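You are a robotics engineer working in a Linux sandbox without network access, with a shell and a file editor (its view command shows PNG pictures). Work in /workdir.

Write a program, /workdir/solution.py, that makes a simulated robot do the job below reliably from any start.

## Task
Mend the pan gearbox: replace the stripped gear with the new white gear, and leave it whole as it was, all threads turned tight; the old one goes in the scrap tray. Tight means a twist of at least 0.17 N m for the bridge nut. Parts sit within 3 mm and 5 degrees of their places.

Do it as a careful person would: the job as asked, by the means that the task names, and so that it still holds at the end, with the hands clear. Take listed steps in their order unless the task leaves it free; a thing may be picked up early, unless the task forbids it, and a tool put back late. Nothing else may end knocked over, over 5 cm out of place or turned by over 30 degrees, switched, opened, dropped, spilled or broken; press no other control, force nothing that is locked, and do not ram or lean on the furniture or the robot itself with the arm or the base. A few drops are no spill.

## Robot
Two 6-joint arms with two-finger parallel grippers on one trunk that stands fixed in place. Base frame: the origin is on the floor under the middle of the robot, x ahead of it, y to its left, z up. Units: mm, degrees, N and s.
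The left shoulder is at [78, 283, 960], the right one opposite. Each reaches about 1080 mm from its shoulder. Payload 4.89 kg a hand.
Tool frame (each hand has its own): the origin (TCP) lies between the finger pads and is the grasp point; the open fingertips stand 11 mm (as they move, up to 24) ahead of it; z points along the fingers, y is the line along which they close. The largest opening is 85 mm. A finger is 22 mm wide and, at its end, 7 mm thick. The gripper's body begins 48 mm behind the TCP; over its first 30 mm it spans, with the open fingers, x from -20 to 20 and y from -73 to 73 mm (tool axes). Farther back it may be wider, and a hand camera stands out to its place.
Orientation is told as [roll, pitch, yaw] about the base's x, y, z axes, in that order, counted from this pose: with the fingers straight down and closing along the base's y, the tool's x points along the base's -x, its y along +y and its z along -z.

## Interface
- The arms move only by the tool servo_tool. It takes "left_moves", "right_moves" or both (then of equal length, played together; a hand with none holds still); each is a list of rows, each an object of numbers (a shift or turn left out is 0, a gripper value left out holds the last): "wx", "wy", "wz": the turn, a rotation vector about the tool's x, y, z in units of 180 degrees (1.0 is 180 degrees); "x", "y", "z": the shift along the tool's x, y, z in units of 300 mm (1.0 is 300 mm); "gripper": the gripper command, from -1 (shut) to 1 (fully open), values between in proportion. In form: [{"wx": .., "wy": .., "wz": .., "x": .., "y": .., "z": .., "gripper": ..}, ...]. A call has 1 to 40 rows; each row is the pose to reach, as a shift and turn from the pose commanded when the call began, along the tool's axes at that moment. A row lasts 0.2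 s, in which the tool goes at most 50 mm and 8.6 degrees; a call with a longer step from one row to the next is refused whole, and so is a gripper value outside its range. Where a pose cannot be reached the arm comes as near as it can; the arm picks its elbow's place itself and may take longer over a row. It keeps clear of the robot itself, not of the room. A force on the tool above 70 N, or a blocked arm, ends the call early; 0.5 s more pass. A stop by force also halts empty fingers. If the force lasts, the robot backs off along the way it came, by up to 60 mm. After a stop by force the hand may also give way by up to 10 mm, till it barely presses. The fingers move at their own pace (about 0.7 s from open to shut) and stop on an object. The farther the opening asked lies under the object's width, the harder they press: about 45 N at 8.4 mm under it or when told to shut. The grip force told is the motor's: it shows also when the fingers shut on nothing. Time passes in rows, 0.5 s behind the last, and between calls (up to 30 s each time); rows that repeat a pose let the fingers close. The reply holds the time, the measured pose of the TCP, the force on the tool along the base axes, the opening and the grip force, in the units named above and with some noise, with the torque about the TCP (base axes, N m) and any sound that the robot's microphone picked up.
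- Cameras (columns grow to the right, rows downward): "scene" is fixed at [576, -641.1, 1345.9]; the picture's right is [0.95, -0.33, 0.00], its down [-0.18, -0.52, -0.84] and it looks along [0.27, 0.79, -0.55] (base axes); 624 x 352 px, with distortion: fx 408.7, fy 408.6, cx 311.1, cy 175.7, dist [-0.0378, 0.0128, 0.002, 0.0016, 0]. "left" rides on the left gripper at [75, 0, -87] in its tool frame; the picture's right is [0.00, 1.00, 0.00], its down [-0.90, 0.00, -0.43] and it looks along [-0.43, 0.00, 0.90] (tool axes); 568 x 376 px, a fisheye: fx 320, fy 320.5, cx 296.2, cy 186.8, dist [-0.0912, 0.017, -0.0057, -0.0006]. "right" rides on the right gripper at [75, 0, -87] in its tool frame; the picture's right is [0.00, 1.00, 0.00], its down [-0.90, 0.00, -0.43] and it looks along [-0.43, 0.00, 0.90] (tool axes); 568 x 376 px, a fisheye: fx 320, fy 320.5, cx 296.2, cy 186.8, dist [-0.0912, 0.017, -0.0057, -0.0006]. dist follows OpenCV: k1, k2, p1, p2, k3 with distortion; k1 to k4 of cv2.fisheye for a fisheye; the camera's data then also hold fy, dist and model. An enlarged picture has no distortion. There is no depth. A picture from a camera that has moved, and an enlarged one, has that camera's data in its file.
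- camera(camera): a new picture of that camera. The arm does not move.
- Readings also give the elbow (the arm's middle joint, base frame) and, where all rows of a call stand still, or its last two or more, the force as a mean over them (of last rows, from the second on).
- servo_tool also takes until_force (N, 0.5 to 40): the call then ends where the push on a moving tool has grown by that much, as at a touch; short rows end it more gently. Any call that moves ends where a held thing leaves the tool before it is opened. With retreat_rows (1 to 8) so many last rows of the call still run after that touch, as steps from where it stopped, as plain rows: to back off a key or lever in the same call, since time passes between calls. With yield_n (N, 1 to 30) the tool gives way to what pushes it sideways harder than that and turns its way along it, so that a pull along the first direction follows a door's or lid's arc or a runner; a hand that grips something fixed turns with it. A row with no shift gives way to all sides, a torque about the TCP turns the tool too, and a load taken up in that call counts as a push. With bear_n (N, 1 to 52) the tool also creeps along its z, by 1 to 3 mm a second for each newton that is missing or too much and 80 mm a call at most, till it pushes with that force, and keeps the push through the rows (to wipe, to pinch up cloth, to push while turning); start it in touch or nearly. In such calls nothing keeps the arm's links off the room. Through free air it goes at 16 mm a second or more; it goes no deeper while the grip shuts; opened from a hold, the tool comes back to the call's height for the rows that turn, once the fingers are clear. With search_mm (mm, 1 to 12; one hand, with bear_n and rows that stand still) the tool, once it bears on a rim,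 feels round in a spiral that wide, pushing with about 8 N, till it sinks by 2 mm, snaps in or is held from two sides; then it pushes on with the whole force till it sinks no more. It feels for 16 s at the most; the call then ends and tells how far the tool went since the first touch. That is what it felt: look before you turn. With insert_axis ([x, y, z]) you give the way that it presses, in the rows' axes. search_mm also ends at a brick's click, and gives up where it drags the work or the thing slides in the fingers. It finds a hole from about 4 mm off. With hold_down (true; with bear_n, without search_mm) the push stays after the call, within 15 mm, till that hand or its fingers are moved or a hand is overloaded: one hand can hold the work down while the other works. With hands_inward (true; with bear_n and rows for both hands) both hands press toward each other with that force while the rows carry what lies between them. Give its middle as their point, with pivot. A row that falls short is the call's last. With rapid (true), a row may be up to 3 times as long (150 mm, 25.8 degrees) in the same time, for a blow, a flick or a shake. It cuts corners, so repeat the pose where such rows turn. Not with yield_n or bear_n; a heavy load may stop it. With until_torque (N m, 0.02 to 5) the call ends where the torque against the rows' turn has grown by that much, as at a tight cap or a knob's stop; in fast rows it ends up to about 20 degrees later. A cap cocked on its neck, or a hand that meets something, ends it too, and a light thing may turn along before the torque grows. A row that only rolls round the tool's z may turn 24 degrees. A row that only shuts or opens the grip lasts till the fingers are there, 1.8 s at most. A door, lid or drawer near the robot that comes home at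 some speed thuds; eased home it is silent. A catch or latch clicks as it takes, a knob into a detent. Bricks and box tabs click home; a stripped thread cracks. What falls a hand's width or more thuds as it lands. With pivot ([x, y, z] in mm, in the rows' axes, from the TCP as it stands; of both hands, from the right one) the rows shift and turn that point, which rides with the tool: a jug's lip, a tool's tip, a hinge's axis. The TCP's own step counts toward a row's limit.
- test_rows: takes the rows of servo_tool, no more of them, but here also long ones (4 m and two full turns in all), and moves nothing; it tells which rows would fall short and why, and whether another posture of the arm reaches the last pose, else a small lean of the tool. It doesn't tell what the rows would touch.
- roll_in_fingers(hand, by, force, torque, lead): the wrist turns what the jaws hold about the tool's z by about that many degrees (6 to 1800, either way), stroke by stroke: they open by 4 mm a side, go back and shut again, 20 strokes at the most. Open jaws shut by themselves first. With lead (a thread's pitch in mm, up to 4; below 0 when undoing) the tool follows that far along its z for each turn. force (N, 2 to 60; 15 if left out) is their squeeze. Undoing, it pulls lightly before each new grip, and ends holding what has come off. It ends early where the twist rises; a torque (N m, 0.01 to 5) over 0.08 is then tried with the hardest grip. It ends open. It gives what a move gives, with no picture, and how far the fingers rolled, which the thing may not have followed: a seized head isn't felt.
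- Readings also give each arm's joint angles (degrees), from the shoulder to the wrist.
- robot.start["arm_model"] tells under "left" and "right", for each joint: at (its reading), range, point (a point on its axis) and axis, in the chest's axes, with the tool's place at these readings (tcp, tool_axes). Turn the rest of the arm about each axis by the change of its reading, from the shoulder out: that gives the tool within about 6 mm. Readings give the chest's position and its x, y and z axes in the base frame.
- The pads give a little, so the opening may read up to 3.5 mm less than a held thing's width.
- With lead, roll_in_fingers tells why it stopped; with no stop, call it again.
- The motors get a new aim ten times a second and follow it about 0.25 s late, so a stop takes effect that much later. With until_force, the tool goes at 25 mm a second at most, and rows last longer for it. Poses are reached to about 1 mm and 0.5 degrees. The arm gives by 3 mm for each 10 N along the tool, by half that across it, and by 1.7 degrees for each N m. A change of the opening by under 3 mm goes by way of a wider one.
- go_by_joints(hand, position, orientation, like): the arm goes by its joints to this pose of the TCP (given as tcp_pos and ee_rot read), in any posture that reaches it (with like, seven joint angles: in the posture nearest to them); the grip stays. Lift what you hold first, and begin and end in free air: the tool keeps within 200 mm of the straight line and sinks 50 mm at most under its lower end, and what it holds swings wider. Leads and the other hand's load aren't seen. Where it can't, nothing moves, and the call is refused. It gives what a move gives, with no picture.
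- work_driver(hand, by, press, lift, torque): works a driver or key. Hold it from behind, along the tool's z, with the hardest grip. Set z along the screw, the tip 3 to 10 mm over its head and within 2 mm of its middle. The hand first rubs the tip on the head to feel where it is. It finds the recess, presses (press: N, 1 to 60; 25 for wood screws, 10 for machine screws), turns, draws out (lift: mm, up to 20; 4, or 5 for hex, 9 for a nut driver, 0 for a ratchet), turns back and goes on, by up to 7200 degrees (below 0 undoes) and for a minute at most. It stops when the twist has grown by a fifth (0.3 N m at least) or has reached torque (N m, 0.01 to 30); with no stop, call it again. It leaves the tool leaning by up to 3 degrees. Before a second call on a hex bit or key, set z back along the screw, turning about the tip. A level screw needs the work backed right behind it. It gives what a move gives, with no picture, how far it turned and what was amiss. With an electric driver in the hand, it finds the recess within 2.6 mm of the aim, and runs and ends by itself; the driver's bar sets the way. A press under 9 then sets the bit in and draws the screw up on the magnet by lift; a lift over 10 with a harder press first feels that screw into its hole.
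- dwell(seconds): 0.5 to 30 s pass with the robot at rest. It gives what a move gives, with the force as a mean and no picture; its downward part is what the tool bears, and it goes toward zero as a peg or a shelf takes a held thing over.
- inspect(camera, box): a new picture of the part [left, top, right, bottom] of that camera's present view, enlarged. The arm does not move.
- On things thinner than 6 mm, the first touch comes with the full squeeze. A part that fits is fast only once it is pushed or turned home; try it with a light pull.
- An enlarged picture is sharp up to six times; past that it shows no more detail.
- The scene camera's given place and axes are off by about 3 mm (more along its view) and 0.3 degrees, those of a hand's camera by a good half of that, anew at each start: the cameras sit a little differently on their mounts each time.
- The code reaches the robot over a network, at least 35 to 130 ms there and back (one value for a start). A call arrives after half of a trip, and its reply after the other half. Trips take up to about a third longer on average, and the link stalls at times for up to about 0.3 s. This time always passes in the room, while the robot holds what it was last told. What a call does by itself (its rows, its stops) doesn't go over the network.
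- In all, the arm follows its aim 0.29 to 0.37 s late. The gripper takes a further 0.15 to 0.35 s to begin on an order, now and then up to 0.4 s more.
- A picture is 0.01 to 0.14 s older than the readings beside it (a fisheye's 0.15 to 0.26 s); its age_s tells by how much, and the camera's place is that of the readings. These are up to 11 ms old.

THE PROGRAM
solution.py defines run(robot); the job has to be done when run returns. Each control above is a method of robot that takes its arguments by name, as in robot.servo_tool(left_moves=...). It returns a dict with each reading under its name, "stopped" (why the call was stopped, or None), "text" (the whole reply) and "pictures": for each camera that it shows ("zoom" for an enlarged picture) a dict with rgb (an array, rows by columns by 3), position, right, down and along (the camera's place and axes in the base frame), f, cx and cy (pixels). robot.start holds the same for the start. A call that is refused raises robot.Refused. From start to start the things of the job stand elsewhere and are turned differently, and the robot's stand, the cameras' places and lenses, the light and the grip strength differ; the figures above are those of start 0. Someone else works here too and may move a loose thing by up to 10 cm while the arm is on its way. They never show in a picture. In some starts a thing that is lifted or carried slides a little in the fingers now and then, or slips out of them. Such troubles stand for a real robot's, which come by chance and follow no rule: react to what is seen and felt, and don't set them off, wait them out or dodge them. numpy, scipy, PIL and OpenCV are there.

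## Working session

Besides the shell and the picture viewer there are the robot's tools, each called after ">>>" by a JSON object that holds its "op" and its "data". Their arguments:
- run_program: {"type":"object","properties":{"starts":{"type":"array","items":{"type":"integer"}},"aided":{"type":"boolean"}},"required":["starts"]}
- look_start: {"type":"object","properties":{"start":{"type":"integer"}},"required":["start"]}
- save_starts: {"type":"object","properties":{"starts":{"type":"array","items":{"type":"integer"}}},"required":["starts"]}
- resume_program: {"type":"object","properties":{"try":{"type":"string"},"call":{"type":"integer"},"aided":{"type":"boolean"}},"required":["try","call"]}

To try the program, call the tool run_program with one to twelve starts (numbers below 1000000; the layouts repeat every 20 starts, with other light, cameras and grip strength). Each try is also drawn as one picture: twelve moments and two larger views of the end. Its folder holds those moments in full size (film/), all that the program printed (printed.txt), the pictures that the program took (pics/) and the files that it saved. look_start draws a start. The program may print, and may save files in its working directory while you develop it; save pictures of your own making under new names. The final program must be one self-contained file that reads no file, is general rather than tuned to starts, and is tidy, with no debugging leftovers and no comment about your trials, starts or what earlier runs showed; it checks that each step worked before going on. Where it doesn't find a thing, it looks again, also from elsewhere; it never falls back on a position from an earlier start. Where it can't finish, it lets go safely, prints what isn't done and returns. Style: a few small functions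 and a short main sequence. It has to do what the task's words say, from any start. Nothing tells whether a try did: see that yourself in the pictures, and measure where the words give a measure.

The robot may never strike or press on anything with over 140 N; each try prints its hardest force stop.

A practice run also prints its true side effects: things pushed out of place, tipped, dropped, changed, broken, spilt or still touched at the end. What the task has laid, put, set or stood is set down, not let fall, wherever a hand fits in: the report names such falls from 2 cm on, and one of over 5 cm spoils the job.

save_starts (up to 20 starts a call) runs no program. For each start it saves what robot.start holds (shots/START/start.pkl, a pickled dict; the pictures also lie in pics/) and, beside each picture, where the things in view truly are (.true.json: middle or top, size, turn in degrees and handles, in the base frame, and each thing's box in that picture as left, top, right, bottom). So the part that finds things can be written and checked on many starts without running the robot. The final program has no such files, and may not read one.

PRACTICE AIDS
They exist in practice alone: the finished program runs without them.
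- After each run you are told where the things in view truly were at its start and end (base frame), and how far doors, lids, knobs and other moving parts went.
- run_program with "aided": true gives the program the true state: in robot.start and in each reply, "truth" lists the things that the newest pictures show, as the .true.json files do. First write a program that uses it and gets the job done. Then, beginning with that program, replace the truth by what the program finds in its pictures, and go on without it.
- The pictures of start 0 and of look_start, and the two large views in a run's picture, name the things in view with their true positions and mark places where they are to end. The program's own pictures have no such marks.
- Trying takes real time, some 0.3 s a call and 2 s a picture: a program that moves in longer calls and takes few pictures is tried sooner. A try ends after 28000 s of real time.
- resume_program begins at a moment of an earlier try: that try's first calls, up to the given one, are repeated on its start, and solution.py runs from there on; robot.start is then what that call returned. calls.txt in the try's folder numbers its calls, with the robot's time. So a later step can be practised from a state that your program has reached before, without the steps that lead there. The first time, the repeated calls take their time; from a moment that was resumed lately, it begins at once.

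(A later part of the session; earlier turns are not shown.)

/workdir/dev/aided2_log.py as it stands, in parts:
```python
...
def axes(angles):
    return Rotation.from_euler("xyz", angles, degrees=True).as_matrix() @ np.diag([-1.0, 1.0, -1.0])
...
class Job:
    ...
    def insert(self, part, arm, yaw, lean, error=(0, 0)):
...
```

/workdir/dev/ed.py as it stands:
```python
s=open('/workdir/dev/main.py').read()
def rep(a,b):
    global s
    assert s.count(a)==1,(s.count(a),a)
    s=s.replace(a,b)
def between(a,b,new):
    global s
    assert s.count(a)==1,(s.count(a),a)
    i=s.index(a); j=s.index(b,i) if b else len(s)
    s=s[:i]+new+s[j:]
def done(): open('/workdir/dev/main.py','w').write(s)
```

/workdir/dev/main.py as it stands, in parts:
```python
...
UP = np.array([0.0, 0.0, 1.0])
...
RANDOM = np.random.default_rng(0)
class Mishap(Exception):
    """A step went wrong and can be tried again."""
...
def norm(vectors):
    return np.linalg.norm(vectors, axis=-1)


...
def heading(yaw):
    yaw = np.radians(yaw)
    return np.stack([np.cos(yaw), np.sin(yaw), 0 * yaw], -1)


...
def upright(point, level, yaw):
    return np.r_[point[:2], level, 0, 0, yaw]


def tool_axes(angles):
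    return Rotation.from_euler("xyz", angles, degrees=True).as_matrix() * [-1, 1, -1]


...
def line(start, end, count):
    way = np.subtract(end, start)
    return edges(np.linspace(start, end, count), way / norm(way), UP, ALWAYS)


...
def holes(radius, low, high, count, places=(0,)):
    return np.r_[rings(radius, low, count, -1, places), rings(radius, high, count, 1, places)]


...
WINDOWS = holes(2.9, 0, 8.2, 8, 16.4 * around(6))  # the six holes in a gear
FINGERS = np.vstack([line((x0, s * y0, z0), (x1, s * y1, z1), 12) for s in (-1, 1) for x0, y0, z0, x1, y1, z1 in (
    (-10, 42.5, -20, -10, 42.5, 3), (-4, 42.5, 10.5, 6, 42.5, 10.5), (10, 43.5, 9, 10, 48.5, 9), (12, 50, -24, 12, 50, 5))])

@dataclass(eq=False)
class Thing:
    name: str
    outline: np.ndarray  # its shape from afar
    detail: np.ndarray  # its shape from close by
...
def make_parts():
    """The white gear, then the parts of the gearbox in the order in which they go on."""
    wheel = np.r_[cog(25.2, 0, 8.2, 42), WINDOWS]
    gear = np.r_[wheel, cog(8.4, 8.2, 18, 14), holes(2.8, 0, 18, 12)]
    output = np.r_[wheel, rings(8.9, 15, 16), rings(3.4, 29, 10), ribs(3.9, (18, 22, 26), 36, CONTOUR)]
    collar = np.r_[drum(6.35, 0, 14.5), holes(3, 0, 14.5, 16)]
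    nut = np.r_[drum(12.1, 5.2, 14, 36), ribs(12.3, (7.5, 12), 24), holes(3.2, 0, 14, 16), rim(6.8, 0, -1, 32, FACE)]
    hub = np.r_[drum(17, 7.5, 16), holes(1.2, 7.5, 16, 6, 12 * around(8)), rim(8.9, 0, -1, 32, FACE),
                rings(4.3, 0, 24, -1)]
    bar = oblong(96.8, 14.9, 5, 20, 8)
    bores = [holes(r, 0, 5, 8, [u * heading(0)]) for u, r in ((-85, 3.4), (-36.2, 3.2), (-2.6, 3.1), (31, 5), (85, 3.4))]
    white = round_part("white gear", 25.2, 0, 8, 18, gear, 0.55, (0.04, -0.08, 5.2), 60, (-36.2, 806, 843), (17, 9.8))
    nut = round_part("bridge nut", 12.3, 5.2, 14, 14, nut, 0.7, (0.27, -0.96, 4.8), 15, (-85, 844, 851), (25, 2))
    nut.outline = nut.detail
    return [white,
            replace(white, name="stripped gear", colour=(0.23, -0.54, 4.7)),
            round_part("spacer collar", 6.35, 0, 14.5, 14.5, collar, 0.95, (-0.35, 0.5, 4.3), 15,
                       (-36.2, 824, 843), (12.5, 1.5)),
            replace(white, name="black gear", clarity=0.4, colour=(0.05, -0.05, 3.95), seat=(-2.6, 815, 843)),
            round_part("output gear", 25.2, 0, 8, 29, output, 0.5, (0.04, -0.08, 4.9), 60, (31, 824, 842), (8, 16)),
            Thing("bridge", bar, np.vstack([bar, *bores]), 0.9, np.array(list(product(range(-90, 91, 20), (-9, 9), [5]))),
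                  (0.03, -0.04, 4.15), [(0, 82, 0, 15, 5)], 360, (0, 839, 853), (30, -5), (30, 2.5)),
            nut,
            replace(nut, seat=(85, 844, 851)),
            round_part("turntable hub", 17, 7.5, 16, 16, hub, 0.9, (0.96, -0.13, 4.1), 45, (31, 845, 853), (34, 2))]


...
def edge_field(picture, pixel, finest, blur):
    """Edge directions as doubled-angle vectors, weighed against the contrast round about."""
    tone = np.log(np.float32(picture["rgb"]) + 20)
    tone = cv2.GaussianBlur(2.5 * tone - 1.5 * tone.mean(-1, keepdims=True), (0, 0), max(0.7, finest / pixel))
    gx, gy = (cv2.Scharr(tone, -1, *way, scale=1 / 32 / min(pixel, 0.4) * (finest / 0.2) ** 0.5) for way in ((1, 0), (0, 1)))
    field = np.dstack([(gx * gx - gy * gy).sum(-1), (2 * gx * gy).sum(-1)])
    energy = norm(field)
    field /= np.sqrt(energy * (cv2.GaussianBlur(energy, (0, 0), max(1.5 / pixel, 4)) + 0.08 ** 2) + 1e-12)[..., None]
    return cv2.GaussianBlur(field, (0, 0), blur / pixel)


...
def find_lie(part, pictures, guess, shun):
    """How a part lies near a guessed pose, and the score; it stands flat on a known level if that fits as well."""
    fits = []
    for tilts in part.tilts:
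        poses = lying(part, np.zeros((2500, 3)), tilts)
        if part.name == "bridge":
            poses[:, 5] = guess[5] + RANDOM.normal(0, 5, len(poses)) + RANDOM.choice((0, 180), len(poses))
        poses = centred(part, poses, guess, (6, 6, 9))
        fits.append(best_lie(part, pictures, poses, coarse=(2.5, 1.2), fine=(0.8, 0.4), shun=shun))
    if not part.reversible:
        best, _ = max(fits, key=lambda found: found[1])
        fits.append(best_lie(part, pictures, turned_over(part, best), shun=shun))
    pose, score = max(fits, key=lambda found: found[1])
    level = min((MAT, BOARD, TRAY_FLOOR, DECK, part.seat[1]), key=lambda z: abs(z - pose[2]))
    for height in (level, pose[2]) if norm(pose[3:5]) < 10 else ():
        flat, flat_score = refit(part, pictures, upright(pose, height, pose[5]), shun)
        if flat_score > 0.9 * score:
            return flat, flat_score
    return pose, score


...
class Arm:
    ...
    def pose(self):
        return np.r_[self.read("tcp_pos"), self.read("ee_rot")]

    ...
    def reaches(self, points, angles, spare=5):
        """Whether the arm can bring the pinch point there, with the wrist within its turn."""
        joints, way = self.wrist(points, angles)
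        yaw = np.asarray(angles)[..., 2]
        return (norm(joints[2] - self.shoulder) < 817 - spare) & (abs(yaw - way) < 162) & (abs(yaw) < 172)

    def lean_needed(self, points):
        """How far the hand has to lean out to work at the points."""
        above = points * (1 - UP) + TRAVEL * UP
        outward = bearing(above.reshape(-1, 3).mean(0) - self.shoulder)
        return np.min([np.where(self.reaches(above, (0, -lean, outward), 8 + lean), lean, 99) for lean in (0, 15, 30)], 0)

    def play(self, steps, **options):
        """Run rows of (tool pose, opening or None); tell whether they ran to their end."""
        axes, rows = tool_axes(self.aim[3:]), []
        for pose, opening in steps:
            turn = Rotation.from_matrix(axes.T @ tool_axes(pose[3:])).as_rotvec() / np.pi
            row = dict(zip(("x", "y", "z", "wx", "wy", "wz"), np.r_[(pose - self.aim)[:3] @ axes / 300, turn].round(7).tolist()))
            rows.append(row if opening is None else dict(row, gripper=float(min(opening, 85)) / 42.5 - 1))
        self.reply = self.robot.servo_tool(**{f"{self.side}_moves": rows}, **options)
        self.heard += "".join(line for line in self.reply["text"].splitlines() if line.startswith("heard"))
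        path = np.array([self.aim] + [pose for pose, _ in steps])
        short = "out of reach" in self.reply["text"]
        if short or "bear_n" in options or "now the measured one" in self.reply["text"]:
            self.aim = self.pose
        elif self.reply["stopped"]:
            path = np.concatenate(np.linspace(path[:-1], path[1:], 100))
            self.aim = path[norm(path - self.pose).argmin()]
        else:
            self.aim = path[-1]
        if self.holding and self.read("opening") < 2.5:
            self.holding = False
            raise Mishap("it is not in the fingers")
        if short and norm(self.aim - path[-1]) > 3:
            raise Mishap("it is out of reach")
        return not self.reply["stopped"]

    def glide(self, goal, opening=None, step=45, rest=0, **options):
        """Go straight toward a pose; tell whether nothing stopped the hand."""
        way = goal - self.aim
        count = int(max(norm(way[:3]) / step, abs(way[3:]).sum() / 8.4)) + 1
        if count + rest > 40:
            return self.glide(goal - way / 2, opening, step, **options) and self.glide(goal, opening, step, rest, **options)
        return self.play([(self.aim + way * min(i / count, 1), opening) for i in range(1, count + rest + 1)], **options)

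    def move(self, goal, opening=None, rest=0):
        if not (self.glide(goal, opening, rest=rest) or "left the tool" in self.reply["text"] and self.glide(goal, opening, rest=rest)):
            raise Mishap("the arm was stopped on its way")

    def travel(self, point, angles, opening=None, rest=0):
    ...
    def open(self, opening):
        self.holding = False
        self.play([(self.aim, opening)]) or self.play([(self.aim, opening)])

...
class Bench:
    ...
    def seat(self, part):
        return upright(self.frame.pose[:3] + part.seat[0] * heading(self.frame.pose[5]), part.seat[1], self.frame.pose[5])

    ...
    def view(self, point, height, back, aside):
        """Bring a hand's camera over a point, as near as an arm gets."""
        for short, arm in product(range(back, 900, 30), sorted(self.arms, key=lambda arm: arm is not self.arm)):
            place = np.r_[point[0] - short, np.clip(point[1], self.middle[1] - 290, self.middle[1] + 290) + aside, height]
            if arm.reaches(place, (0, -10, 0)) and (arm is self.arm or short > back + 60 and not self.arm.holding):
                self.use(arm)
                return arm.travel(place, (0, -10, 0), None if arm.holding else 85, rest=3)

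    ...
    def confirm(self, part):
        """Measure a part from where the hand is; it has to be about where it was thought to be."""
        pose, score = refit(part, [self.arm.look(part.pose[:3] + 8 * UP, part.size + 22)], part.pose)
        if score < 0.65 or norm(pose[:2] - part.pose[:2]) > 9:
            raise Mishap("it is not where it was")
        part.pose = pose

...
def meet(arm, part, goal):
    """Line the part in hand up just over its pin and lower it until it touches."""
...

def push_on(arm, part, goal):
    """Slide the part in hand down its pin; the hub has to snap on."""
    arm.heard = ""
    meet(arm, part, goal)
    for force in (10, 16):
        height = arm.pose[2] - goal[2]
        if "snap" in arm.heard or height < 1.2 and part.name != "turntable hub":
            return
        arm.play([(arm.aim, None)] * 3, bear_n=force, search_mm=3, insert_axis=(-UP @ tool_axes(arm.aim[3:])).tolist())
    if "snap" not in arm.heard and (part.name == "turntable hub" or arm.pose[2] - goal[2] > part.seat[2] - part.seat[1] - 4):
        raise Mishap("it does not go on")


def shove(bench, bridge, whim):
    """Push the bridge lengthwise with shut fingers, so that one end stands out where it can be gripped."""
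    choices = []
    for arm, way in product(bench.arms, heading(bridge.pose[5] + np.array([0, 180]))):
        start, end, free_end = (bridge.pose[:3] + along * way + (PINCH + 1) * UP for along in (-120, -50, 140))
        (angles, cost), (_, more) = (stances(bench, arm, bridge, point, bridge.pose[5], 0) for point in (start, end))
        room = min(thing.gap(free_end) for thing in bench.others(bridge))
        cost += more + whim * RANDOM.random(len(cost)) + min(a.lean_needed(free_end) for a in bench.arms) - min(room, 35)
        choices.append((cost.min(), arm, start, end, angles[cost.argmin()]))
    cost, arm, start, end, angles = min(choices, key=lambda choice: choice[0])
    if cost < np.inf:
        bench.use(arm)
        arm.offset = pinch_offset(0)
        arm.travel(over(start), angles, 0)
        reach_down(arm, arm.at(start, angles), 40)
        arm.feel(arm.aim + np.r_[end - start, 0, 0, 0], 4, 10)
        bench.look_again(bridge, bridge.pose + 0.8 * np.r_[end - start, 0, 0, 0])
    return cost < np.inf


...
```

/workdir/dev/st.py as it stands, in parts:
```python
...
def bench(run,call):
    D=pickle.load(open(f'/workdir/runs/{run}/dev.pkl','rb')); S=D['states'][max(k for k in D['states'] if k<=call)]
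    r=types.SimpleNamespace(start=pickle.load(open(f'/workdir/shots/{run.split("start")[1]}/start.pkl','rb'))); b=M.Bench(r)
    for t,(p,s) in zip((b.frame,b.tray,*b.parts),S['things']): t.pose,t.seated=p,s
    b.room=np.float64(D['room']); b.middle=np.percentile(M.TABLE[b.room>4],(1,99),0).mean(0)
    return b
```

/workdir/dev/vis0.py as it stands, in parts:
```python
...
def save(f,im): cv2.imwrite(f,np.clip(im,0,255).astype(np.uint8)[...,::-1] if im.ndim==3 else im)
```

View /workdir/runs/019_start24/film.png

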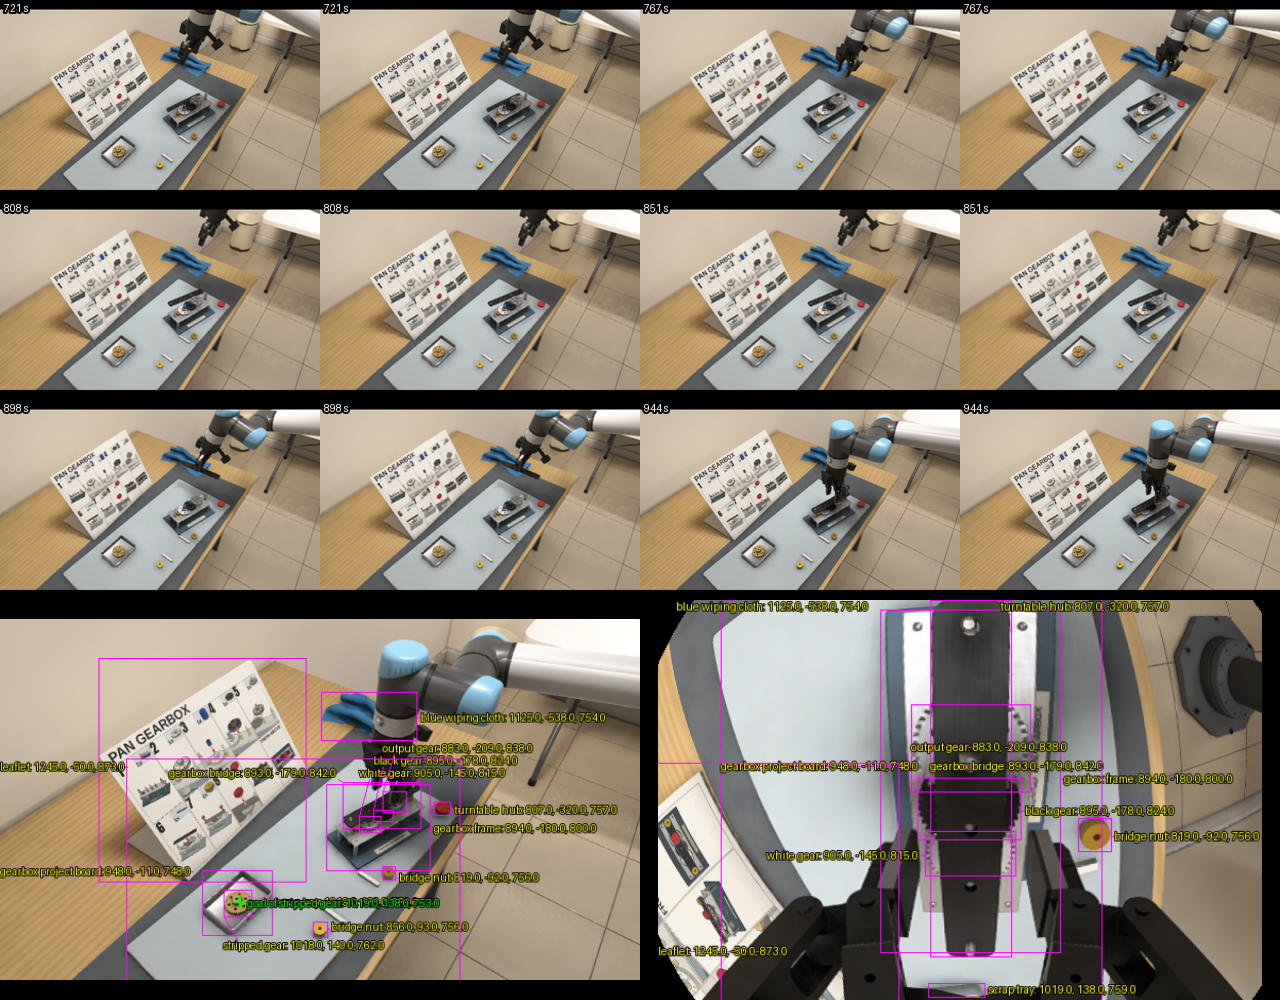

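```bash
cd /workdir && cat > /tmp/e.py <<'E'
import sys; sys.path.insert(0,'/workdir/dev')
from ed import *
rep('''        if score < 0.65 or norm(pose[:2] - part.pose[:2]) > 9:
''','''        in_view = 1 - abs(part.held_at) / 2 / part.size
        if score < 0.65 * in_view or norm(pose[:2] - part.pose[:2]) > 9:
''')
rep("if norm(pose[3:5]) < 10 else ()","if norm(pose[3:5]) < 15 else ()")
done()
E
python /tmp/e.py && grep -n "DROP\|drop" runs/013_start25/log.txt runs/013_start30/log.txt runs/013_start29/log.txt runs/013_start35/log.txt | cut -c1-200; dev/res 013_start30 359 1 804,255
```

```text
runs/013_start25/log.txt:153:!! DROP
runs/013_start25/log.txt:218:!! DROP
runs/013_start25/log.txt:367:!! DROP
runs/013_start25/log.txt:527:!! DROP
runs/013_start30/log.txt:88:!! DROP
runs/013_start30/log.txt:142:!! DROP
runs/013_start30/log.txt:362:!! DROP
runs/013_start30/log.txt:407:!! DROP
runs/013_start29/log.txt:90:!! DROP
runs/013_start35/log.txt:38:!! DROP
runs/013_start35/log.txt:195:!! DROP
runs/013_start35/log.txt:217:!! DROP
runs/013_start35/log.txt:275:!! DROP
```

>>> {"op": "resume_program", "data": {"try": "013_start30", "call": 359, "aided": true}}

```text
start 30: the program ran to its end; ended at 919 s after 100 calls; force stops 0; side effects: none; picture: runs/020_start30/film.png
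truly, at the start (base frame, mm): gearbox frame middle [829.0, 75.0, 800.0], turned -99.0 degrees; white gear middle [901.0, -225.0, 758.0], turned -95.0 degrees; black gear middle [830.0, 77.0, 824.0], turned -99.0 degrees; output gear middle [824.0, 44.0, 838.0], turned -99.0 degrees; gearbox bridge middle [829.0, 75.0, 842.0], turned -99.0 degrees; bridge nut middle [843.0, 158.0, 851.0], turned -99.0 degrees; bridge nut middle [816.0, -9.0, 851.0], turned -99.0 degrees; turntable hub middle [824.0, 44.0, 853.0], turned -99.0 degrees; stripped gear middle [835.0, 111.0, 815.0], turned -99.0 degrees; scrap top [888.0, 289.0, 753.0], turned -91.0 degrees; gearbox project board middle [817.0, 36.0, 748.0], turned -91.0 degrees
truly, at the end (base frame, mm): gearbox frame middle [829.0, 75.0, 800.0], turned -99.0 degrees; white gear middle [835.0, 111.0, 815.0], turned -39.0 degrees; spacer collar middle [835.0, 111.0, 831.0], turned -98.0 degrees; black gear middle [830.0, 78.0, 824.0], turned -99.0 degrees; output gear middle [824.0, 44.0, 838.0], turned -98.0 degrees; gearbox bridge middle [829.0, 75.0, 842.0], turned -99.0 degrees; bridge nut middle [843.0, 159.0, 851.0], turned -112.0 degrees; bridge nut middle [744.0, -39.0, 756.0], turned -121.0 degrees; turntable hub middle [813.0, -92.0, 757.0], turned -75.0 degrees; stripped gear middle [887.0, 290.0, 762.0], turned -149.0 degrees; scrap top [888.0, 289.0, 753.0], turned -91.0 degrees; gearbox project board middle [818.0, 36.0, 748.0], turned -91.0 degrees; scrap tray middle [888.0, 289.0, 759.0], turned -91.0 degrees; leaflet middle [1125.0, 83.0, 873.0], turned -79.0 degrees
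calls 100 time 918.5
```

```bash
cd /workdir && grep -E "route|examine [0-9]" runs/020_start30/log.txt | cut -c1-200; sed -n 520,545p runs/013_start25/log.txt | grep -v "  lie" | cut -c1-170; dev/res 013_start29 80 1 865,-110
```

```text
  examine 6 bridge nut score 0.01 [886.3 141.9 746.3 135.   24.9 -93.3] err [  83.1 -117.8  -20.9] yaw 6.7 truetilt 90 7.5s
  examine 10 bridge nut score 0.03 [859.7 125.9 740.5 -32.1 -81.9 241.2] err [  49.2 -126.5  -21.3] yaw -3.8 truetilt 90 11.2s
  examine 14 bridge nut score 0.02 [ 846.5  132.1  765.8    0.6  119.1 -146.4] err [  48.6 -123.     0.4] yaw -1.4 truetilt 90 12.2s
  examine 18 bridge nut score 0.02 [856.  136.  742.1  52.2 102.5 -16.2] err [  57.7 -121.9  -22.8] yaw -6.2 truetilt 90 12.7s
  examine 24 bridge nut score 0.75 [804.1 248.2 761.8 -88.7  -6.  -16.8] err [-0.4  0.2 -0.1] yaw -6.8 truetilt 90 12.5s
= route bridge nut [804.1 248.2 761.8 -88.7  -6.  -16.8] -> [ 802.   250.   749.     0.     0.  -110.7] left [ 0.  30.  93.9] [  0. -45.   0.]
  examine 46 bridge nut score 1.03 [798.7 249.8 749.    0.    0.   31.8] err [-0.3  0.8  0. ] yaw -2.2 truetilt 0 12.2s
= route bridge nut [798.7 249.8 749.    0.    0.   31.8] -> [843.  158.9 844.    0.    0.  -99.1] left [0.  0.  1.8] [0.  0.  5.9]
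   447 817.7 l pick_up<carry r2 [837.4 308.3 800.5   0.    0.   92.6] F [ 0.  -0.8 -0.3] Tz -0.01 o 44.0 0.0 left joints allow a turn about the tool's z of: [260.0, -80.0
   448 818.8 l settle<pick_up r2 [837.4 309.9 800.5   0.    0.1  92.7] F [-0.7 -0.6  0.2] Tz 0.01 o 44.0 0.1 left joints allow a turn about the tool's z of: [260.0, -80.0
   449 820.7 l feel<pick_up r6 [836.2 309.3 777.4   0.    0.   92.6] F [-0.7 -0.3 -0.4] Tz 0.01 o 44.0 0.0 left joints allow a turn about the tool's z of: [260.0, -80.0]
   450 821.8 l settle<pick_up r2 [837.  310.2 777.7   0.    0.   92.7] F [-0.1 -0.1 -0.4] Tz -0.02 o 44.0 0.0 left joints allow a turn about the tool's z of: [260.0, -80.
   451 823.7 l shut<pick_up r1 [836.9 310.2 777.8   0.    0.   93. ] F [0.  0.7 0.7] Tz -0.02 o 29.9 43.6 left joints allow a turn about the tool's z of: [260.0, -80.0]
   452 825.0 l feel<pick_up r3 [837.1 311.  787.6   0.    0.   93. ] F [-0.8 -0.5 -0.4] Tz 0.01 o 29.9 43.3 left joints allow a turn about the tool's z of: [260.0, -80.0]
   453 826.3 l rise<pick_up r3 [836.8 311.2 906.    0.5  -0.7  93. ] F [-0.9  2.4 -6.7] Tz -0.04 o 29.9 43.3 left joints allow a turn about the tool's z of: [260.0, -80.0
!! DROP
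   454 832.6 l travel<carry r24 [778.4 254.9 908.6   0.1   0.  -89.7] F [-0.1 -0.3 -1.2] Tz 0.03 o 38.1 0.0 left joints allow a turn about the tool's z of: [80.0, -260.0]
   455 834.1 l travel<carry r1 [778.4 254.8 908.6   0.1   0.  -89.7] F [-0.7  0.2  1. ] Tz -0.02 o 0.0 34.5 left joints allow a turn about the tool's z of: [80.0, -260.0]
!! MISHAP carry Mishap('it is not in the fingers')
   456 837.8 l travel<view r15 [ 706.   255.1 1026.8    0.1  -10.     0. ] F [ 0.5 -1.   0.6] Tz 0.0 o 85.3 0.1 left joints allow a turn about the tool's z of: [170.0, -1
   458 840.5 l travel<view r5 [ 738.7  183.4 1043.3    0.1  -10.     0. ] F [-1.   0.1 -0.5] Tz 0.01 o 85.3 0.2 left joints allow a turn about the tool's z of: [180.0, -1
   460 842.5 l travel<view r6 [ 737.6  294.6 1045.9    0.1  -10.     0. ] F [-0.1 -0.1 -0.2] Tz -0.01 o 85.3 0.1 left joints allow a turn about the tool's z of: [170.0, -
  refit 461 find_lie<examine bridge score 1.11 [761.9 238.9 753.    0.    0.  -89.5] moved [ 0.5 -0.5] err [ 0.9  0.9 -1.5] yaw 1.5 truetilt 3
  refit 461 find_lie<examine bridge score 1.11 [761.3 238.9 754.6   0.    0.  -89.4] moved [-0.1 -0.4] err [0.3 0.9 0.1] yaw 1.6 truetilt 3
  examine 461 bridge score 1.37 [761.4 239.4 754.6  -2.6  -1.1 -90.3] err [0.4 1.5 0.1] yaw 0.7 truetilt 3 3.7s
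= route bridge [761.4 239.4 754.6  -2.6  -1.1 -90.3] -> [876.1 165.8 839.    0.    0.  -96.7] left [ 0.   0.  89.7] [ 0.   0.  83.3]
   462 850.0 l travel<pick_up r12 [761.9 238.5 908.3   0.2  -0.2  90. ] F [-0.1  0.8 -0.2] Tz -0.01 o 43.9 0.1 left joints allow a turn about the tool's z of: [260.0, -80
   463 851.9 l pick_up<carry r6 [761.7 240.9 803.5   0.1  -0.2  89.9] F [0.5 0.4 0.2] Tz 0.03 o 43.9 0.1 left joints allow a turn about the tool's z of: [260.0, -80.0]
  refit 464 confirm<pick_up bridge score 1.43 [761.2 238.3 754.6  -2.6  -1.1 -90.4] moved [-0.2 -1. ] err [0.1 0.4 0.1] yaw 0.6 truetilt 3
   465 853.4 l pick_up<carry r2 [760.4 239.3 795.7   0.1  -0.2  89.9] F [ 0.7  0.2 -0.1] Tz -0.03 o 43.9 0.1 left joints allow a turn about the tool's z of: [260.0, -80.0
   466 854.5 l settle<pick_up r2 [761.1 238.5 794.6   0.1  -0.2  89.9] F [ 0.4 -0.3  0.3] Tz -0.02 o 43.9 0.0 left joints allow a turn about the tool's z of: [260.0, -80.
```

>>> {"op": "resume_program", "data": {"try": "013_start29", "call": 80, "aided": true}}

```text
start 29: the program ran to its end; ended at 276 s after 31 calls; force stops 0; side effects: none; picture: runs/021_start29/film.png
truly, at the start (base frame, mm): gearbox frame middle [861.0, 21.0, 800.0], turned -87.0 degrees; white gear middle [922.0, -137.0, 758.0], turned 76.0 degrees; black gear middle [861.0, 24.0, 824.0], turned -87.0 degrees; output gear middle [862.0, -10.0, 838.0], turned -87.0 degrees; gearbox bridge middle [861.0, 21.0, 842.0], turned -87.0 degrees; bridge nut middle [857.0, 106.0, 851.0], turned -87.0 degrees; bridge nut middle [865.0, -64.0, 851.0], turned -87.0 degrees; turntable hub middle [862.0, -10.0, 853.0], turned -87.0 degrees; stripped gear middle [859.0, 57.0, 815.0], turned -87.0 degrees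; scrap top [879.0, 301.0, 753.0], turned -92.0 degrees; scrap tray middle [879.0, 301.0, 759.0], turned -92.0 degrees; gearbox project board middle [805.0, 48.0, 748.0], turned -92.0 degrees
truly, at the end (base frame, mm): gearbox frame middle [861.0, 21.0, 800.0], turned -87.0 degrees; white gear middle [922.0, -137.0, 758.0], turned 76.0 degrees; black gear middle [861.0, 24.0, 824.0], turned -87.0 degrees; output gear middle [862.0, -9.0, 838.0], turned -87.0 degrees; gearbox bridge middle [861.0, 21.0, 842.0], turned -87.0 degrees; bridge nut middle [865.0, -110.0, 762.0], turned -166.0 degrees; turntable hub middle [736.0, 46.0, 757.0], turned -90.0 degrees; stripped gear middle [859.0, 58.0, 815.0], turned -87.0 degrees; scrap top [879.0, 301.0, 753.0], turned -92.0 degrees; gearbox project board middle [805.0, 49.0, 748.0], turned -92.0 degrees; leaflet middle [1136.0, 59.0, 873.0], turned -97.0 degrees; scrap tray middle [879.0, 301.0, 759.0], turned -92.0 degrees
calls 31 time 275.8
```

```bash
cd /workdir && ls runs | head -12; ls runs/001_start0/pics | head -40; ls /tmp/*.png | head -50; cat dev/drop.py; awk 'length>120' dev/main.py | wc -l
```

```text
002_start3
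003_start3
004_start17
005_start17
006_start0
006_start11
006_start12
006_start13
006_start14
006_start2
006_start4
006_start6
/tmp/all0.png
/tmp/all1.png
/tmp/m.png
/tmp/m1.png
/tmp/m2.png
/tmp/plan00.png
/tmp/plan01.png
/tmp/plan02.png
/tmp/plan03.png
/tmp/plan04.png
/tmp/plan05.png
/tmp/plan06.png
/tmp/plan07.png
/tmp/plan08.png
/tmp/plan09.png
/tmp/plan10.png
/tmp/plan11.png
/tmp/plan12.png
/tmp/plan13.png
/tmp/plan14.png
/tmp/plan15.png
/tmp/plan16.png
/tmp/plan17.png
/tmp/plan18.png
/tmp/plan19.png
_call0 = _Proxy.__getattr__
def _dropping(s, name):
    call = _call0(s, name)
    if "rng" not in _S:
        _S["rng"] = np.random.default_rng(int(abs(sum(s.start["left_tcp_pos"]) * 10 + s.start["pictures"]["left"]["rgb"].sum())))
        _S["drops"] = set(_S["rng"].choice(16, NDROPS, replace=False).tolist())
    def inner(**k):
        b, step = _S["bench"], len(_S["states"]) - 1
        if name == "servo_tool" and b and b.arm.holding and step in _S["drops"]:
            w = _who()
            if w.startswith("travel") or w.startswith("rise") and _S["rng"].random() < 0.35:
                _S["drops"].remove(step); key = b.arm.side + "_moves"; rows = k[key]
                for r in rows[_S["rng"].integers(len(rows)):]: r["gripper"] = float(b.arm.read("opening") + 8) / 42.5 - 1
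                _log("!! DROP"); print("DROP", end=" "); call(**k)
                return call(**{key: [dict(gripper=-1)]})
        return call(**k)
    return inner
_Proxy.__getattr__ = _dropping
12ls: cannot access 'runs/001_start0/pics': No such file or directory
```

```bash
cd /workdir && ls runs/002_start3/pics | head -30; ls runs/003_start3/pics | head; ls runs/004_start17/pics | head; python -c "
from PIL import Image
im=Image.open('runs/019_start24/film/'+sorted(__import__('os').listdir('runs/019_start24/film'))[0]); print(im.size)"; ls runs/019_start24/film; awk 'length>120{print FNR": "length}' dev/main.py
```

```text
000_left.json
000_left.png
000_right.json
000_right.png
000_scene.json
000_scene.png
001_zoom.json
001_zoom.png
002_zoom.json
002_zoom.png
003_zoom.json
003_zoom.png
004_zoom.json
004_zoom.png
005_zoom.json
005_zoom.png
007_right.json
007_right.png
010_right.json
010_right.png
011_zoom.json
011_zoom.png
000_left.json
000_left.png
000_right.json
000_right.png
000_scene.json
000_scene.png
002_right.json
002_right.png
003_zoom.json
003_zoom.png
000_left.json
000_left.png
000_right.json
000_right.png
000_scene.json
000_scene.png
016_scene.json
016_scene.png
030_scene.json
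030_scene.png
(640, 400)
00_721s.png
01_721s.png
02_767s.png
03_767s.png
04_808s.png
05_808s.png
06_851s.png
07_851s.png
08_898s.png
09_898s.png
10_944s.png
11_944s.png
145: 124
207: 121
217: 122
254: 125
426: 122
433: 129
458: 124
462: 136
545: 122
576: 122
896: 125
907: 121
```

```bash
cd /workdir && python -c "
from PIL import Image
ims=[Image.open(f'runs/002_start3/pics/00{i}_zoom.png') for i in range(1,6)]
print([i.size for i in ims])
W=Image.new('RGB',(1500,300))
for k,i in enumerate(ims):
    j=i.copy(); j.thumbnail((300,300)); W.paste(j,(300*k,0))
W.save('/tmp/m.png')"
```

```text
[(624, 350), (624, 350), (624, 350), (624, 350), (624, 350)]
```

View /workdir/runs/002_start3/pics/001_zoom.png

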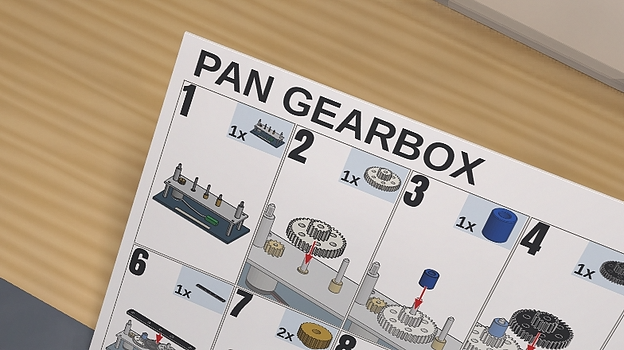

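```bash
cd /workdir && cat > /tmp/e.py <<'E'
import sys; sys.path.insert(0,'/workdir/dev')
from ed import *
between('FINGERS = np.vstack(','\n\n\n@dataclass','''FINGER_EDGES = np.array([[(-10, 42.5, -20), (-10, 42.5, 3)], [(-4, 42.5, 10.5), (6, 42.5, 10.5)],
                         [(10, 43.5, 9), (10, 48.5, 9)], [(12, 50, -24), (12, 50, 5)]])
FINGERS = np.vstack([line(*ends * (1, side, 1), 12) for side in (-1, 1) for ends in FINGER_EDGES])''')
rep('''    bores = [holes(r, 0, 5, 8, [u * heading(0)]) for u, r in ((-85, 3.4), (-36.2, 3.2), (-2.6, 3.1), (31, 5), (85, 3.4))]
''','''    bores = ((-85, 3.4), (-36.2, 3.2), (-2.6, 3.1), (31, 5), (85, 3.4))
    bridge = np.vstack([bar] + [holes(radius, 0, 5, 8, [along * heading(0)]) for along, radius in bores])
    top = np.array(list(product(range(-90, 91, 20), (-9, 9), [5])))
''')
rep('''            Thing("bridge", bar, np.vstack([bar, *bores]), 0.9, np.array(list(product(range(-90, 91, 20), (-9, 9), [5]))),
                  (0.03, -0.04, 4.15), [(0, 82, 0, 15, 5)], 360, (0, 839, 853), (30, -5), (30, 2.5)),
''','''            Thing("bridge", bar, bridge, 0.9, top, (0.03, -0.04, 4.15), [(0, 82, 0, 15, 5)], 360,
                  (0, 839, 853), (30, -5), (30, 2.5)),
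''')
rep('''    gx, gy = (cv2.Scharr(tone, -1, *way, scale=1 / 32 / min(pixel, 0.4) * (finest / 0.2) ** 0.5) for way in ((1, 0), (0, 1)))
''','''    scale = (finest / 0.2) ** 0.5 / min(pixel, 0.4) / 32
    gx, gy = cv2.Scharr(tone, -1, 1, 0, scale=scale), cv2.Scharr(tone, -1, 0, 1, scale=scale)
''')
rep('''        return np.min([np.where(self.reaches(above, (0, -lean, outward), 8 + lean), lean, 99) for lean in (0, 15, 30)], 0)
''','''        leans = (0, 15, 30)
        return np.select([self.reaches(above, (0, -lean, outward), 8 + lean) for lean in leans], leans, 99)
''')
rep('''            turn = Rotation.from_matrix(axes.T @ tool_axes(pose[3:])).as_rotvec() / np.pi
            row = dict(zip(("x", "y", "z", "wx", "wy", "wz"), np.r_[(pose - self.aim)[:3] @ axes / 300, turn].round(7).tolist()))
''','''            shift = (pose - self.aim)[:3] @ axes / 300
            turn = Rotation.from_matrix(axes.T @ tool_axes(pose[3:])).as_rotvec() / np.pi
            row = dict(zip(("x", "y", "z", "wx", "wy", "wz"), np.r_[shift, turn].round(7).tolist()))
''')
rep('''        if not (self.glide(goal, opening, rest=rest) or "left the tool" in self.reply["text"] and self.glide(goal, opening, rest=rest)):
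            raise Mishap("the arm was stopped on its way")
''','''        there = self.glide(goal, opening, rest=rest)
        if not there and "left the tool" in self.reply["text"]:
            there = self.glide(goal, opening, rest=rest)
        if not there:
            raise Mishap("the arm was stopped on its way")
''')
rep('''            return self.glide(goal - way / 2, opening, step, **options) and self.glide(goal, opening, step, rest, **options)
''','''            halfway = self.glide(goal - way / 2, opening, step, **options)
            return halfway and self.glide(goal, opening, step, rest, **options)
''')
rep('''        for short, arm in product(range(back, 900, 30), sorted(self.arms, key=lambda arm: arm is not self.arm)):
            place = np.r_[point[0] - short, np.clip(point[1], self.middle[1] - 290, self.middle[1] + 290) + aside, height]
''','''        across = np.clip(point[1], self.middle[1] - 290, self.middle[1] + 290) + aside
        for short, arm in product(range(back, 900, 30), sorted(self.arms, key=lambda arm: arm is not self.arm)):
            place = np.r_[point[0] - short, across, height]
''')
between('def push_on(arm, part, goal):','\n\n\ndef shove','''def push_on(arm, part, goal):
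    """Slide the part in hand down its pin; the hub has to snap on."""
    arm.heard, snaps = "", part.name == "turntable hub"
    meet(arm, part, goal)
    for force in (10, 16):
        if "snap" in arm.heard or not snaps and arm.pose[2] - goal[2] < 1.2:
            return
        down = -UP @ tool_axes(arm.aim[3:])
        arm.play([(arm.aim, None)] * 3, bear_n=force, search_mm=3, insert_axis=down.tolist())
    if "snap" not in arm.heard and (snaps or arm.pose[2] - goal[2] > part.seat[2] - part.seat[1] - 4):
        raise Mishap("it does not go on")''')
rep('''        cost += more + whim * RANDOM.random(len(cost)) + min(a.lean_needed(free_end) for a in bench.arms) - min(room, 35)
''','''        stretch = min(other.lean_needed(free_end) for other in bench.arms)
        cost += more + stretch - min(room, 35) + whim * RANDOM.random(len(cost))
''')
done()
E
python /tmp/e.py && awk 'length>120{print FNR": "length}' dev/main.py; python -m pyflakes dev/main.py 2>&1 | head; time dev/two mock2.py $(seq 0 19) 2>&1 | tail -50; cat dev/t_survey.py
```

```text
555: 122
python3.13: No module named pyflakes
0 355 678 0.7 hub:r nut:r nut:l bri:l out:l bla:l col:l str:l(-8) whi:r col:r bla:l out:l bri:l nut:l nut:r hub:r
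1 368 722 0.7 hub:l nut:l nut:l bri:l out:l bla:l col:l str:l(-8) whi:r-15/-15 whi:l col:l bla:l out:l bri:l nut:l nut:l hub:l
10 355 690 0.7 hub:r nut:r nut:l bri:l(3) out:l bla:l col:l str:l(-8) whi:r-15/-15 col:l bla:l out:l bri:l(3) nut:l nut:r hub:r
11 355 678 0.7 hub:r nut:r nut:r bri:r out:r bla:r col:r str:l(-8) whi:r col:r bla:r out:r bri:r nut:r nut:r hub:r
12 426 896 0.7 hub:r-15/-15 nut:r-15/-15 nut:l bri:l out:l-15/-15 bla:l col:l str:l(-8) whi:r whi:l col:l bla:l out:l-15/-15 bri:l nut:l nut:r-15/-15 hub:r-15/-15
13 372 718 0.8 hub:r nut:r nut:l bri:r out:r bla:r col:l str:l(-8) whi:r-15/-30 whi:r col:l bla:l out:r bri:r nut:l nut:r hub:r
14 353 666 0.6 hub:r nut:r nut:l bri:l out:l bla:l col:l str:l(-8) whi:l-15/-15 col:l bla:l out:l bri:l nut:l nut:l hub:l
15 474 927 0.8 hub:r nut:r nut:r-15/-15 bri:r out:r bla:r col:l-15/-15 str:l-15/-15(-8) whi:r-15/-15 col:l-15/-15 bla:r out:r bri:r nut:r-15/-15 nut:r hub:r
16 353 684 0.8 hub:r nut:r nut:l bri:l out:l bla:l col:l str:l(-8) whi:l-15/-15 col:l bla:l out:l bri:l nut:l nut:r hub:r
17 359 703 0.8 hub:r nut:r nut:l bri:r out:r bla:l col:l str:l(-8) whi:r col:r bla:l out:l bri:r nut:l nut:r hub:r
18 353 668 0.8 hub:r nut:r nut:r bri:r out:r bla:r col:r str:r-15/-15(-8) whi:r col:r bla:r out:r bri:r nut:r nut:r hub:r
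19 368 708 0.8 hub:l nut:l nut:l bri:l out:l bla:l col:l str:l(-8) whi:r-15/-15 whi:l col:l bla:l out:l bri:l nut:l nut:l hub:l
2 435 878 0.7 hub:r nut:r nut:r-15/-15 bri:r out:r bla:r col:r str:r-15/-15(-8) whi:r col:r bla:r out:r bri:r nut:r-15/-15 nut:r hub:r
3 355 676 0.7 hub:r nut:r nut:l bri:l out:l bla:l col:l str:l(-8) whi:r-15/-15 col:l bla:l out:l bri:l nut:l nut:l hub:l
4 569 1033 0.6 hub:r nut:r nut:r15/15 bri:r out:r-15/-15 bla:r-15/-15 col:r str:l-30/-30(-8) whi:r-15/-15 col:r bla:r-15/-15 out:r-15/-15 bri:r nut:r15/15 nut:r hub:r
5 368 708 0.7 hub:l nut:l nut:l bri:l out:l bla:l col:l str:l(-8) whi:r-15/-15 whi:l col:l bla:l out:l bri:l nut:l nut:l hub:l
6 358 685 0.7 hub:l nut:r nut:r bri:r out:r bla:l col:l str:l(-8) whi:r col:l bla:l out:l bri:l nut:l nut:r hub:l
7 354 673 0.7 hub:r nut:r nut:r bri:r out:r bla:r col:r str:l(-8) whi:r col:r bla:r out:r bri:r nut:r nut:r hub:r
8 353 682 0.6 hub:r nut:r nut:r bri:r out:r bla:r col:r str:r-15/-15(-8) whi:r-15/-15 col:r bla:r out:r bri:r nut:r nut:r hub:r
9 359 712 0.7 hub:r nut:r nut:l bri:l out:r bla:l col:l str:l(-8) whi:r-15/-15 col:l bla:l out:r bri:l nut:l nut:r hub:r
import sys,time; sys.path.insert(0,'/workdir/dev')
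from ds import *
from vis0 import load,truths
np.set_printoptions(precision=0)
class R: pass
dirs=sorted(glob.glob('runs/008_*'))+sorted(glob.glob('runs/010_*'))
for d in dirs[int(sys.argv[1])::2]:
    n=int(d.split('start')[1]); T=truths(n); T.setdefault('scrap tray',dict(centre={0:(865,303),12:(882,252),4:(1018,138),5:(924,363),7:(827,130),16:(867,278),19:(930,370)}.get(n%20)))
    r=R(); r.start=pickle.load(open(f'shots/{n%20}/start.pkl','rb')); b=Bench(r)
    ps=[load(sorted(glob.glob(f'{d}/pics/*_{s}.png'))[1]) for s in('left','right')] if '008_' in d else [rgb(p) for p in pics(d)[1:4:2]]
    b.room = 2 * ndimage.distance_transform_edt(bare_board(ps[0]) | bare_board(ps[1])) + 4
    b.middle=np.percentile(TABLE[b.room > 4], (1, 99), 0).mean(0)
    white,*built,hub=b.parts; o=[]; t0=time.process_time()
    for t in (hub,b.tray,white):
        p,s=next(b.candidates(t,ps,b.middle,BOARD_HALF)); o.append(f"{s:.2f} {norm(p[:2]-T[t.name]['centre'][:2]):.0f} {p[:3] if t is white else ''}|")
        b.frame.pose=upright(np.array(T['gearbox frame']['centre']),749,T['gearbox frame']['yaw'])
        for q in (*built,hub): q.seated=True
        b.shift_frame(0)
    print(d,b.middle[:2],*o,round(time.process_time()-t0,1),flush=True)
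real	1m28.771s
user	2m46.971s
sys	0m2.416s
```

```bash
cd /workdir && sed -n 553,557p dev/main.py; dev/two t_survey.py 2>&1 | tail -30
```

```text
    def seat(self, part):
        return upright(self.frame.pose[:3] + part.seat[0] * heading(self.frame.pose[5]), part.seat[1], self.frame.pose[5])

    def shift_frame(self, by):
runs/008_start0 [787.  52.] 1.19 5 | 0.95 4 | 1.36 3 [ 783. -181.  751.]| 9.0
runs/008_start11 [809. -44.] 0.94 2 | 0.91 1 | 0.74 2 [ 879. -307.  748.]| 9.0
runs/008_start12 [812.  -3.] 1.33 3 | 0.90 3 | 1.01 3 [ 933. -259.  747.]| 8.9
runs/008_start14 [773.  99.] 0.78 3 | 0.79 3 | 1.05 4 [899. -57. 748.]| 8.9
runs/008_start26 [771.   5.] 1.03 3 | 1.14 5 | 1.10 3 [ 816. -254.  747.]| 9.8
runs/008_start31 [805. -39.] 1.15 2 | 1.07 6 | 1.06 0 [ 879. -305.  744.]| 9.8
runs/008_start34 [772. 101.] 1.12 0 | 0.85 1 | 1.39 1 [897. -53. 749.]| 9.4
runs/008_start6 [769.   4.] 1.25 4 | 1.02 6 | 1.24 6 [ 817. -259.  742.]| 9.2
runs/010_start1 [801. 182.] 1.28 2 | 0.81 2 | 1.51 1 [917. -86. 749.]| 9.6
runs/010_start12 [812.  -2.] 1.34 2 | 0.91 6 | 1.12 3 [ 933. -259.  746.]| 9.5
runs/010_start13 [829.  10.] 1.29 1 | 1.05 1 | 1.01 1 [ 994. -168.  744.]| 9.1
runs/010_start15 [840. -32.] 1.15 2 | 1.15 2 | 0.71 2 [ 917. -280.  750.]| 9.1
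runs/010_start16 [805.  21.] 1.22 2 | 0.90 4 | 1.20 1 [ 842. -143.  751.]| 9.7
runs/010_start19 [833. 119.] 1.23 3 | 0.78 1 | 1.24 2 [ 918. -113.  750.]| 9.4
runs/010_start2 [826. -46.] 1.22 2 | 1.20 1 | 1.06 3 [ 928. -287.  749.]| 9.8
runs/010_start4 [944. -13.] 1.26 2 | 0.98 8 | 1.49 1 [872.  -6. 747.]| 9.5
runs/010_start5 [834. 114.] 1.10 1 | 0.76 1 | 0.93 1 [899. -70. 747.]| 9.8
runs/010_start7 [835. -31.] 1.18 0 | 1.08 1 | 1.23 2 [ 860. -302.  747.]| 9.9
runs/010_start8 [841. -40.] 1.26 1 | 1.21 1 | 1.19 1 [ 960. -289.  749.]| 9.8
runs/010_start9 [803.  47.] 1.27 1 | 0.92 5 | 0.77 2 [ 921. -139.  748.]| 9.9
```

```bash
cd /workdir && cat > /tmp/e.py <<'E'
import sys; sys.path.insert(0,'/workdir/dev')
from ed import *
rep('''        return upright(self.frame.pose[:3] + part.seat[0] * heading(self.frame.pose[5]), part.seat[1], self.frame.pose[5])
''','''        yaw = self.frame.pose[5]
        return upright(self.frame.pose[:3] + part.seat[0] * heading(yaw), part.seat[1], yaw)
''')
done()
E
python /tmp/e.py && cp dev/main.py dev/main_022.py && dev/mk 3 && df -h /workdir | tail -1; du -sh runs
```

```text
/dev/vda        252G  3.3G   78G   5% /
1.8G	runs
```

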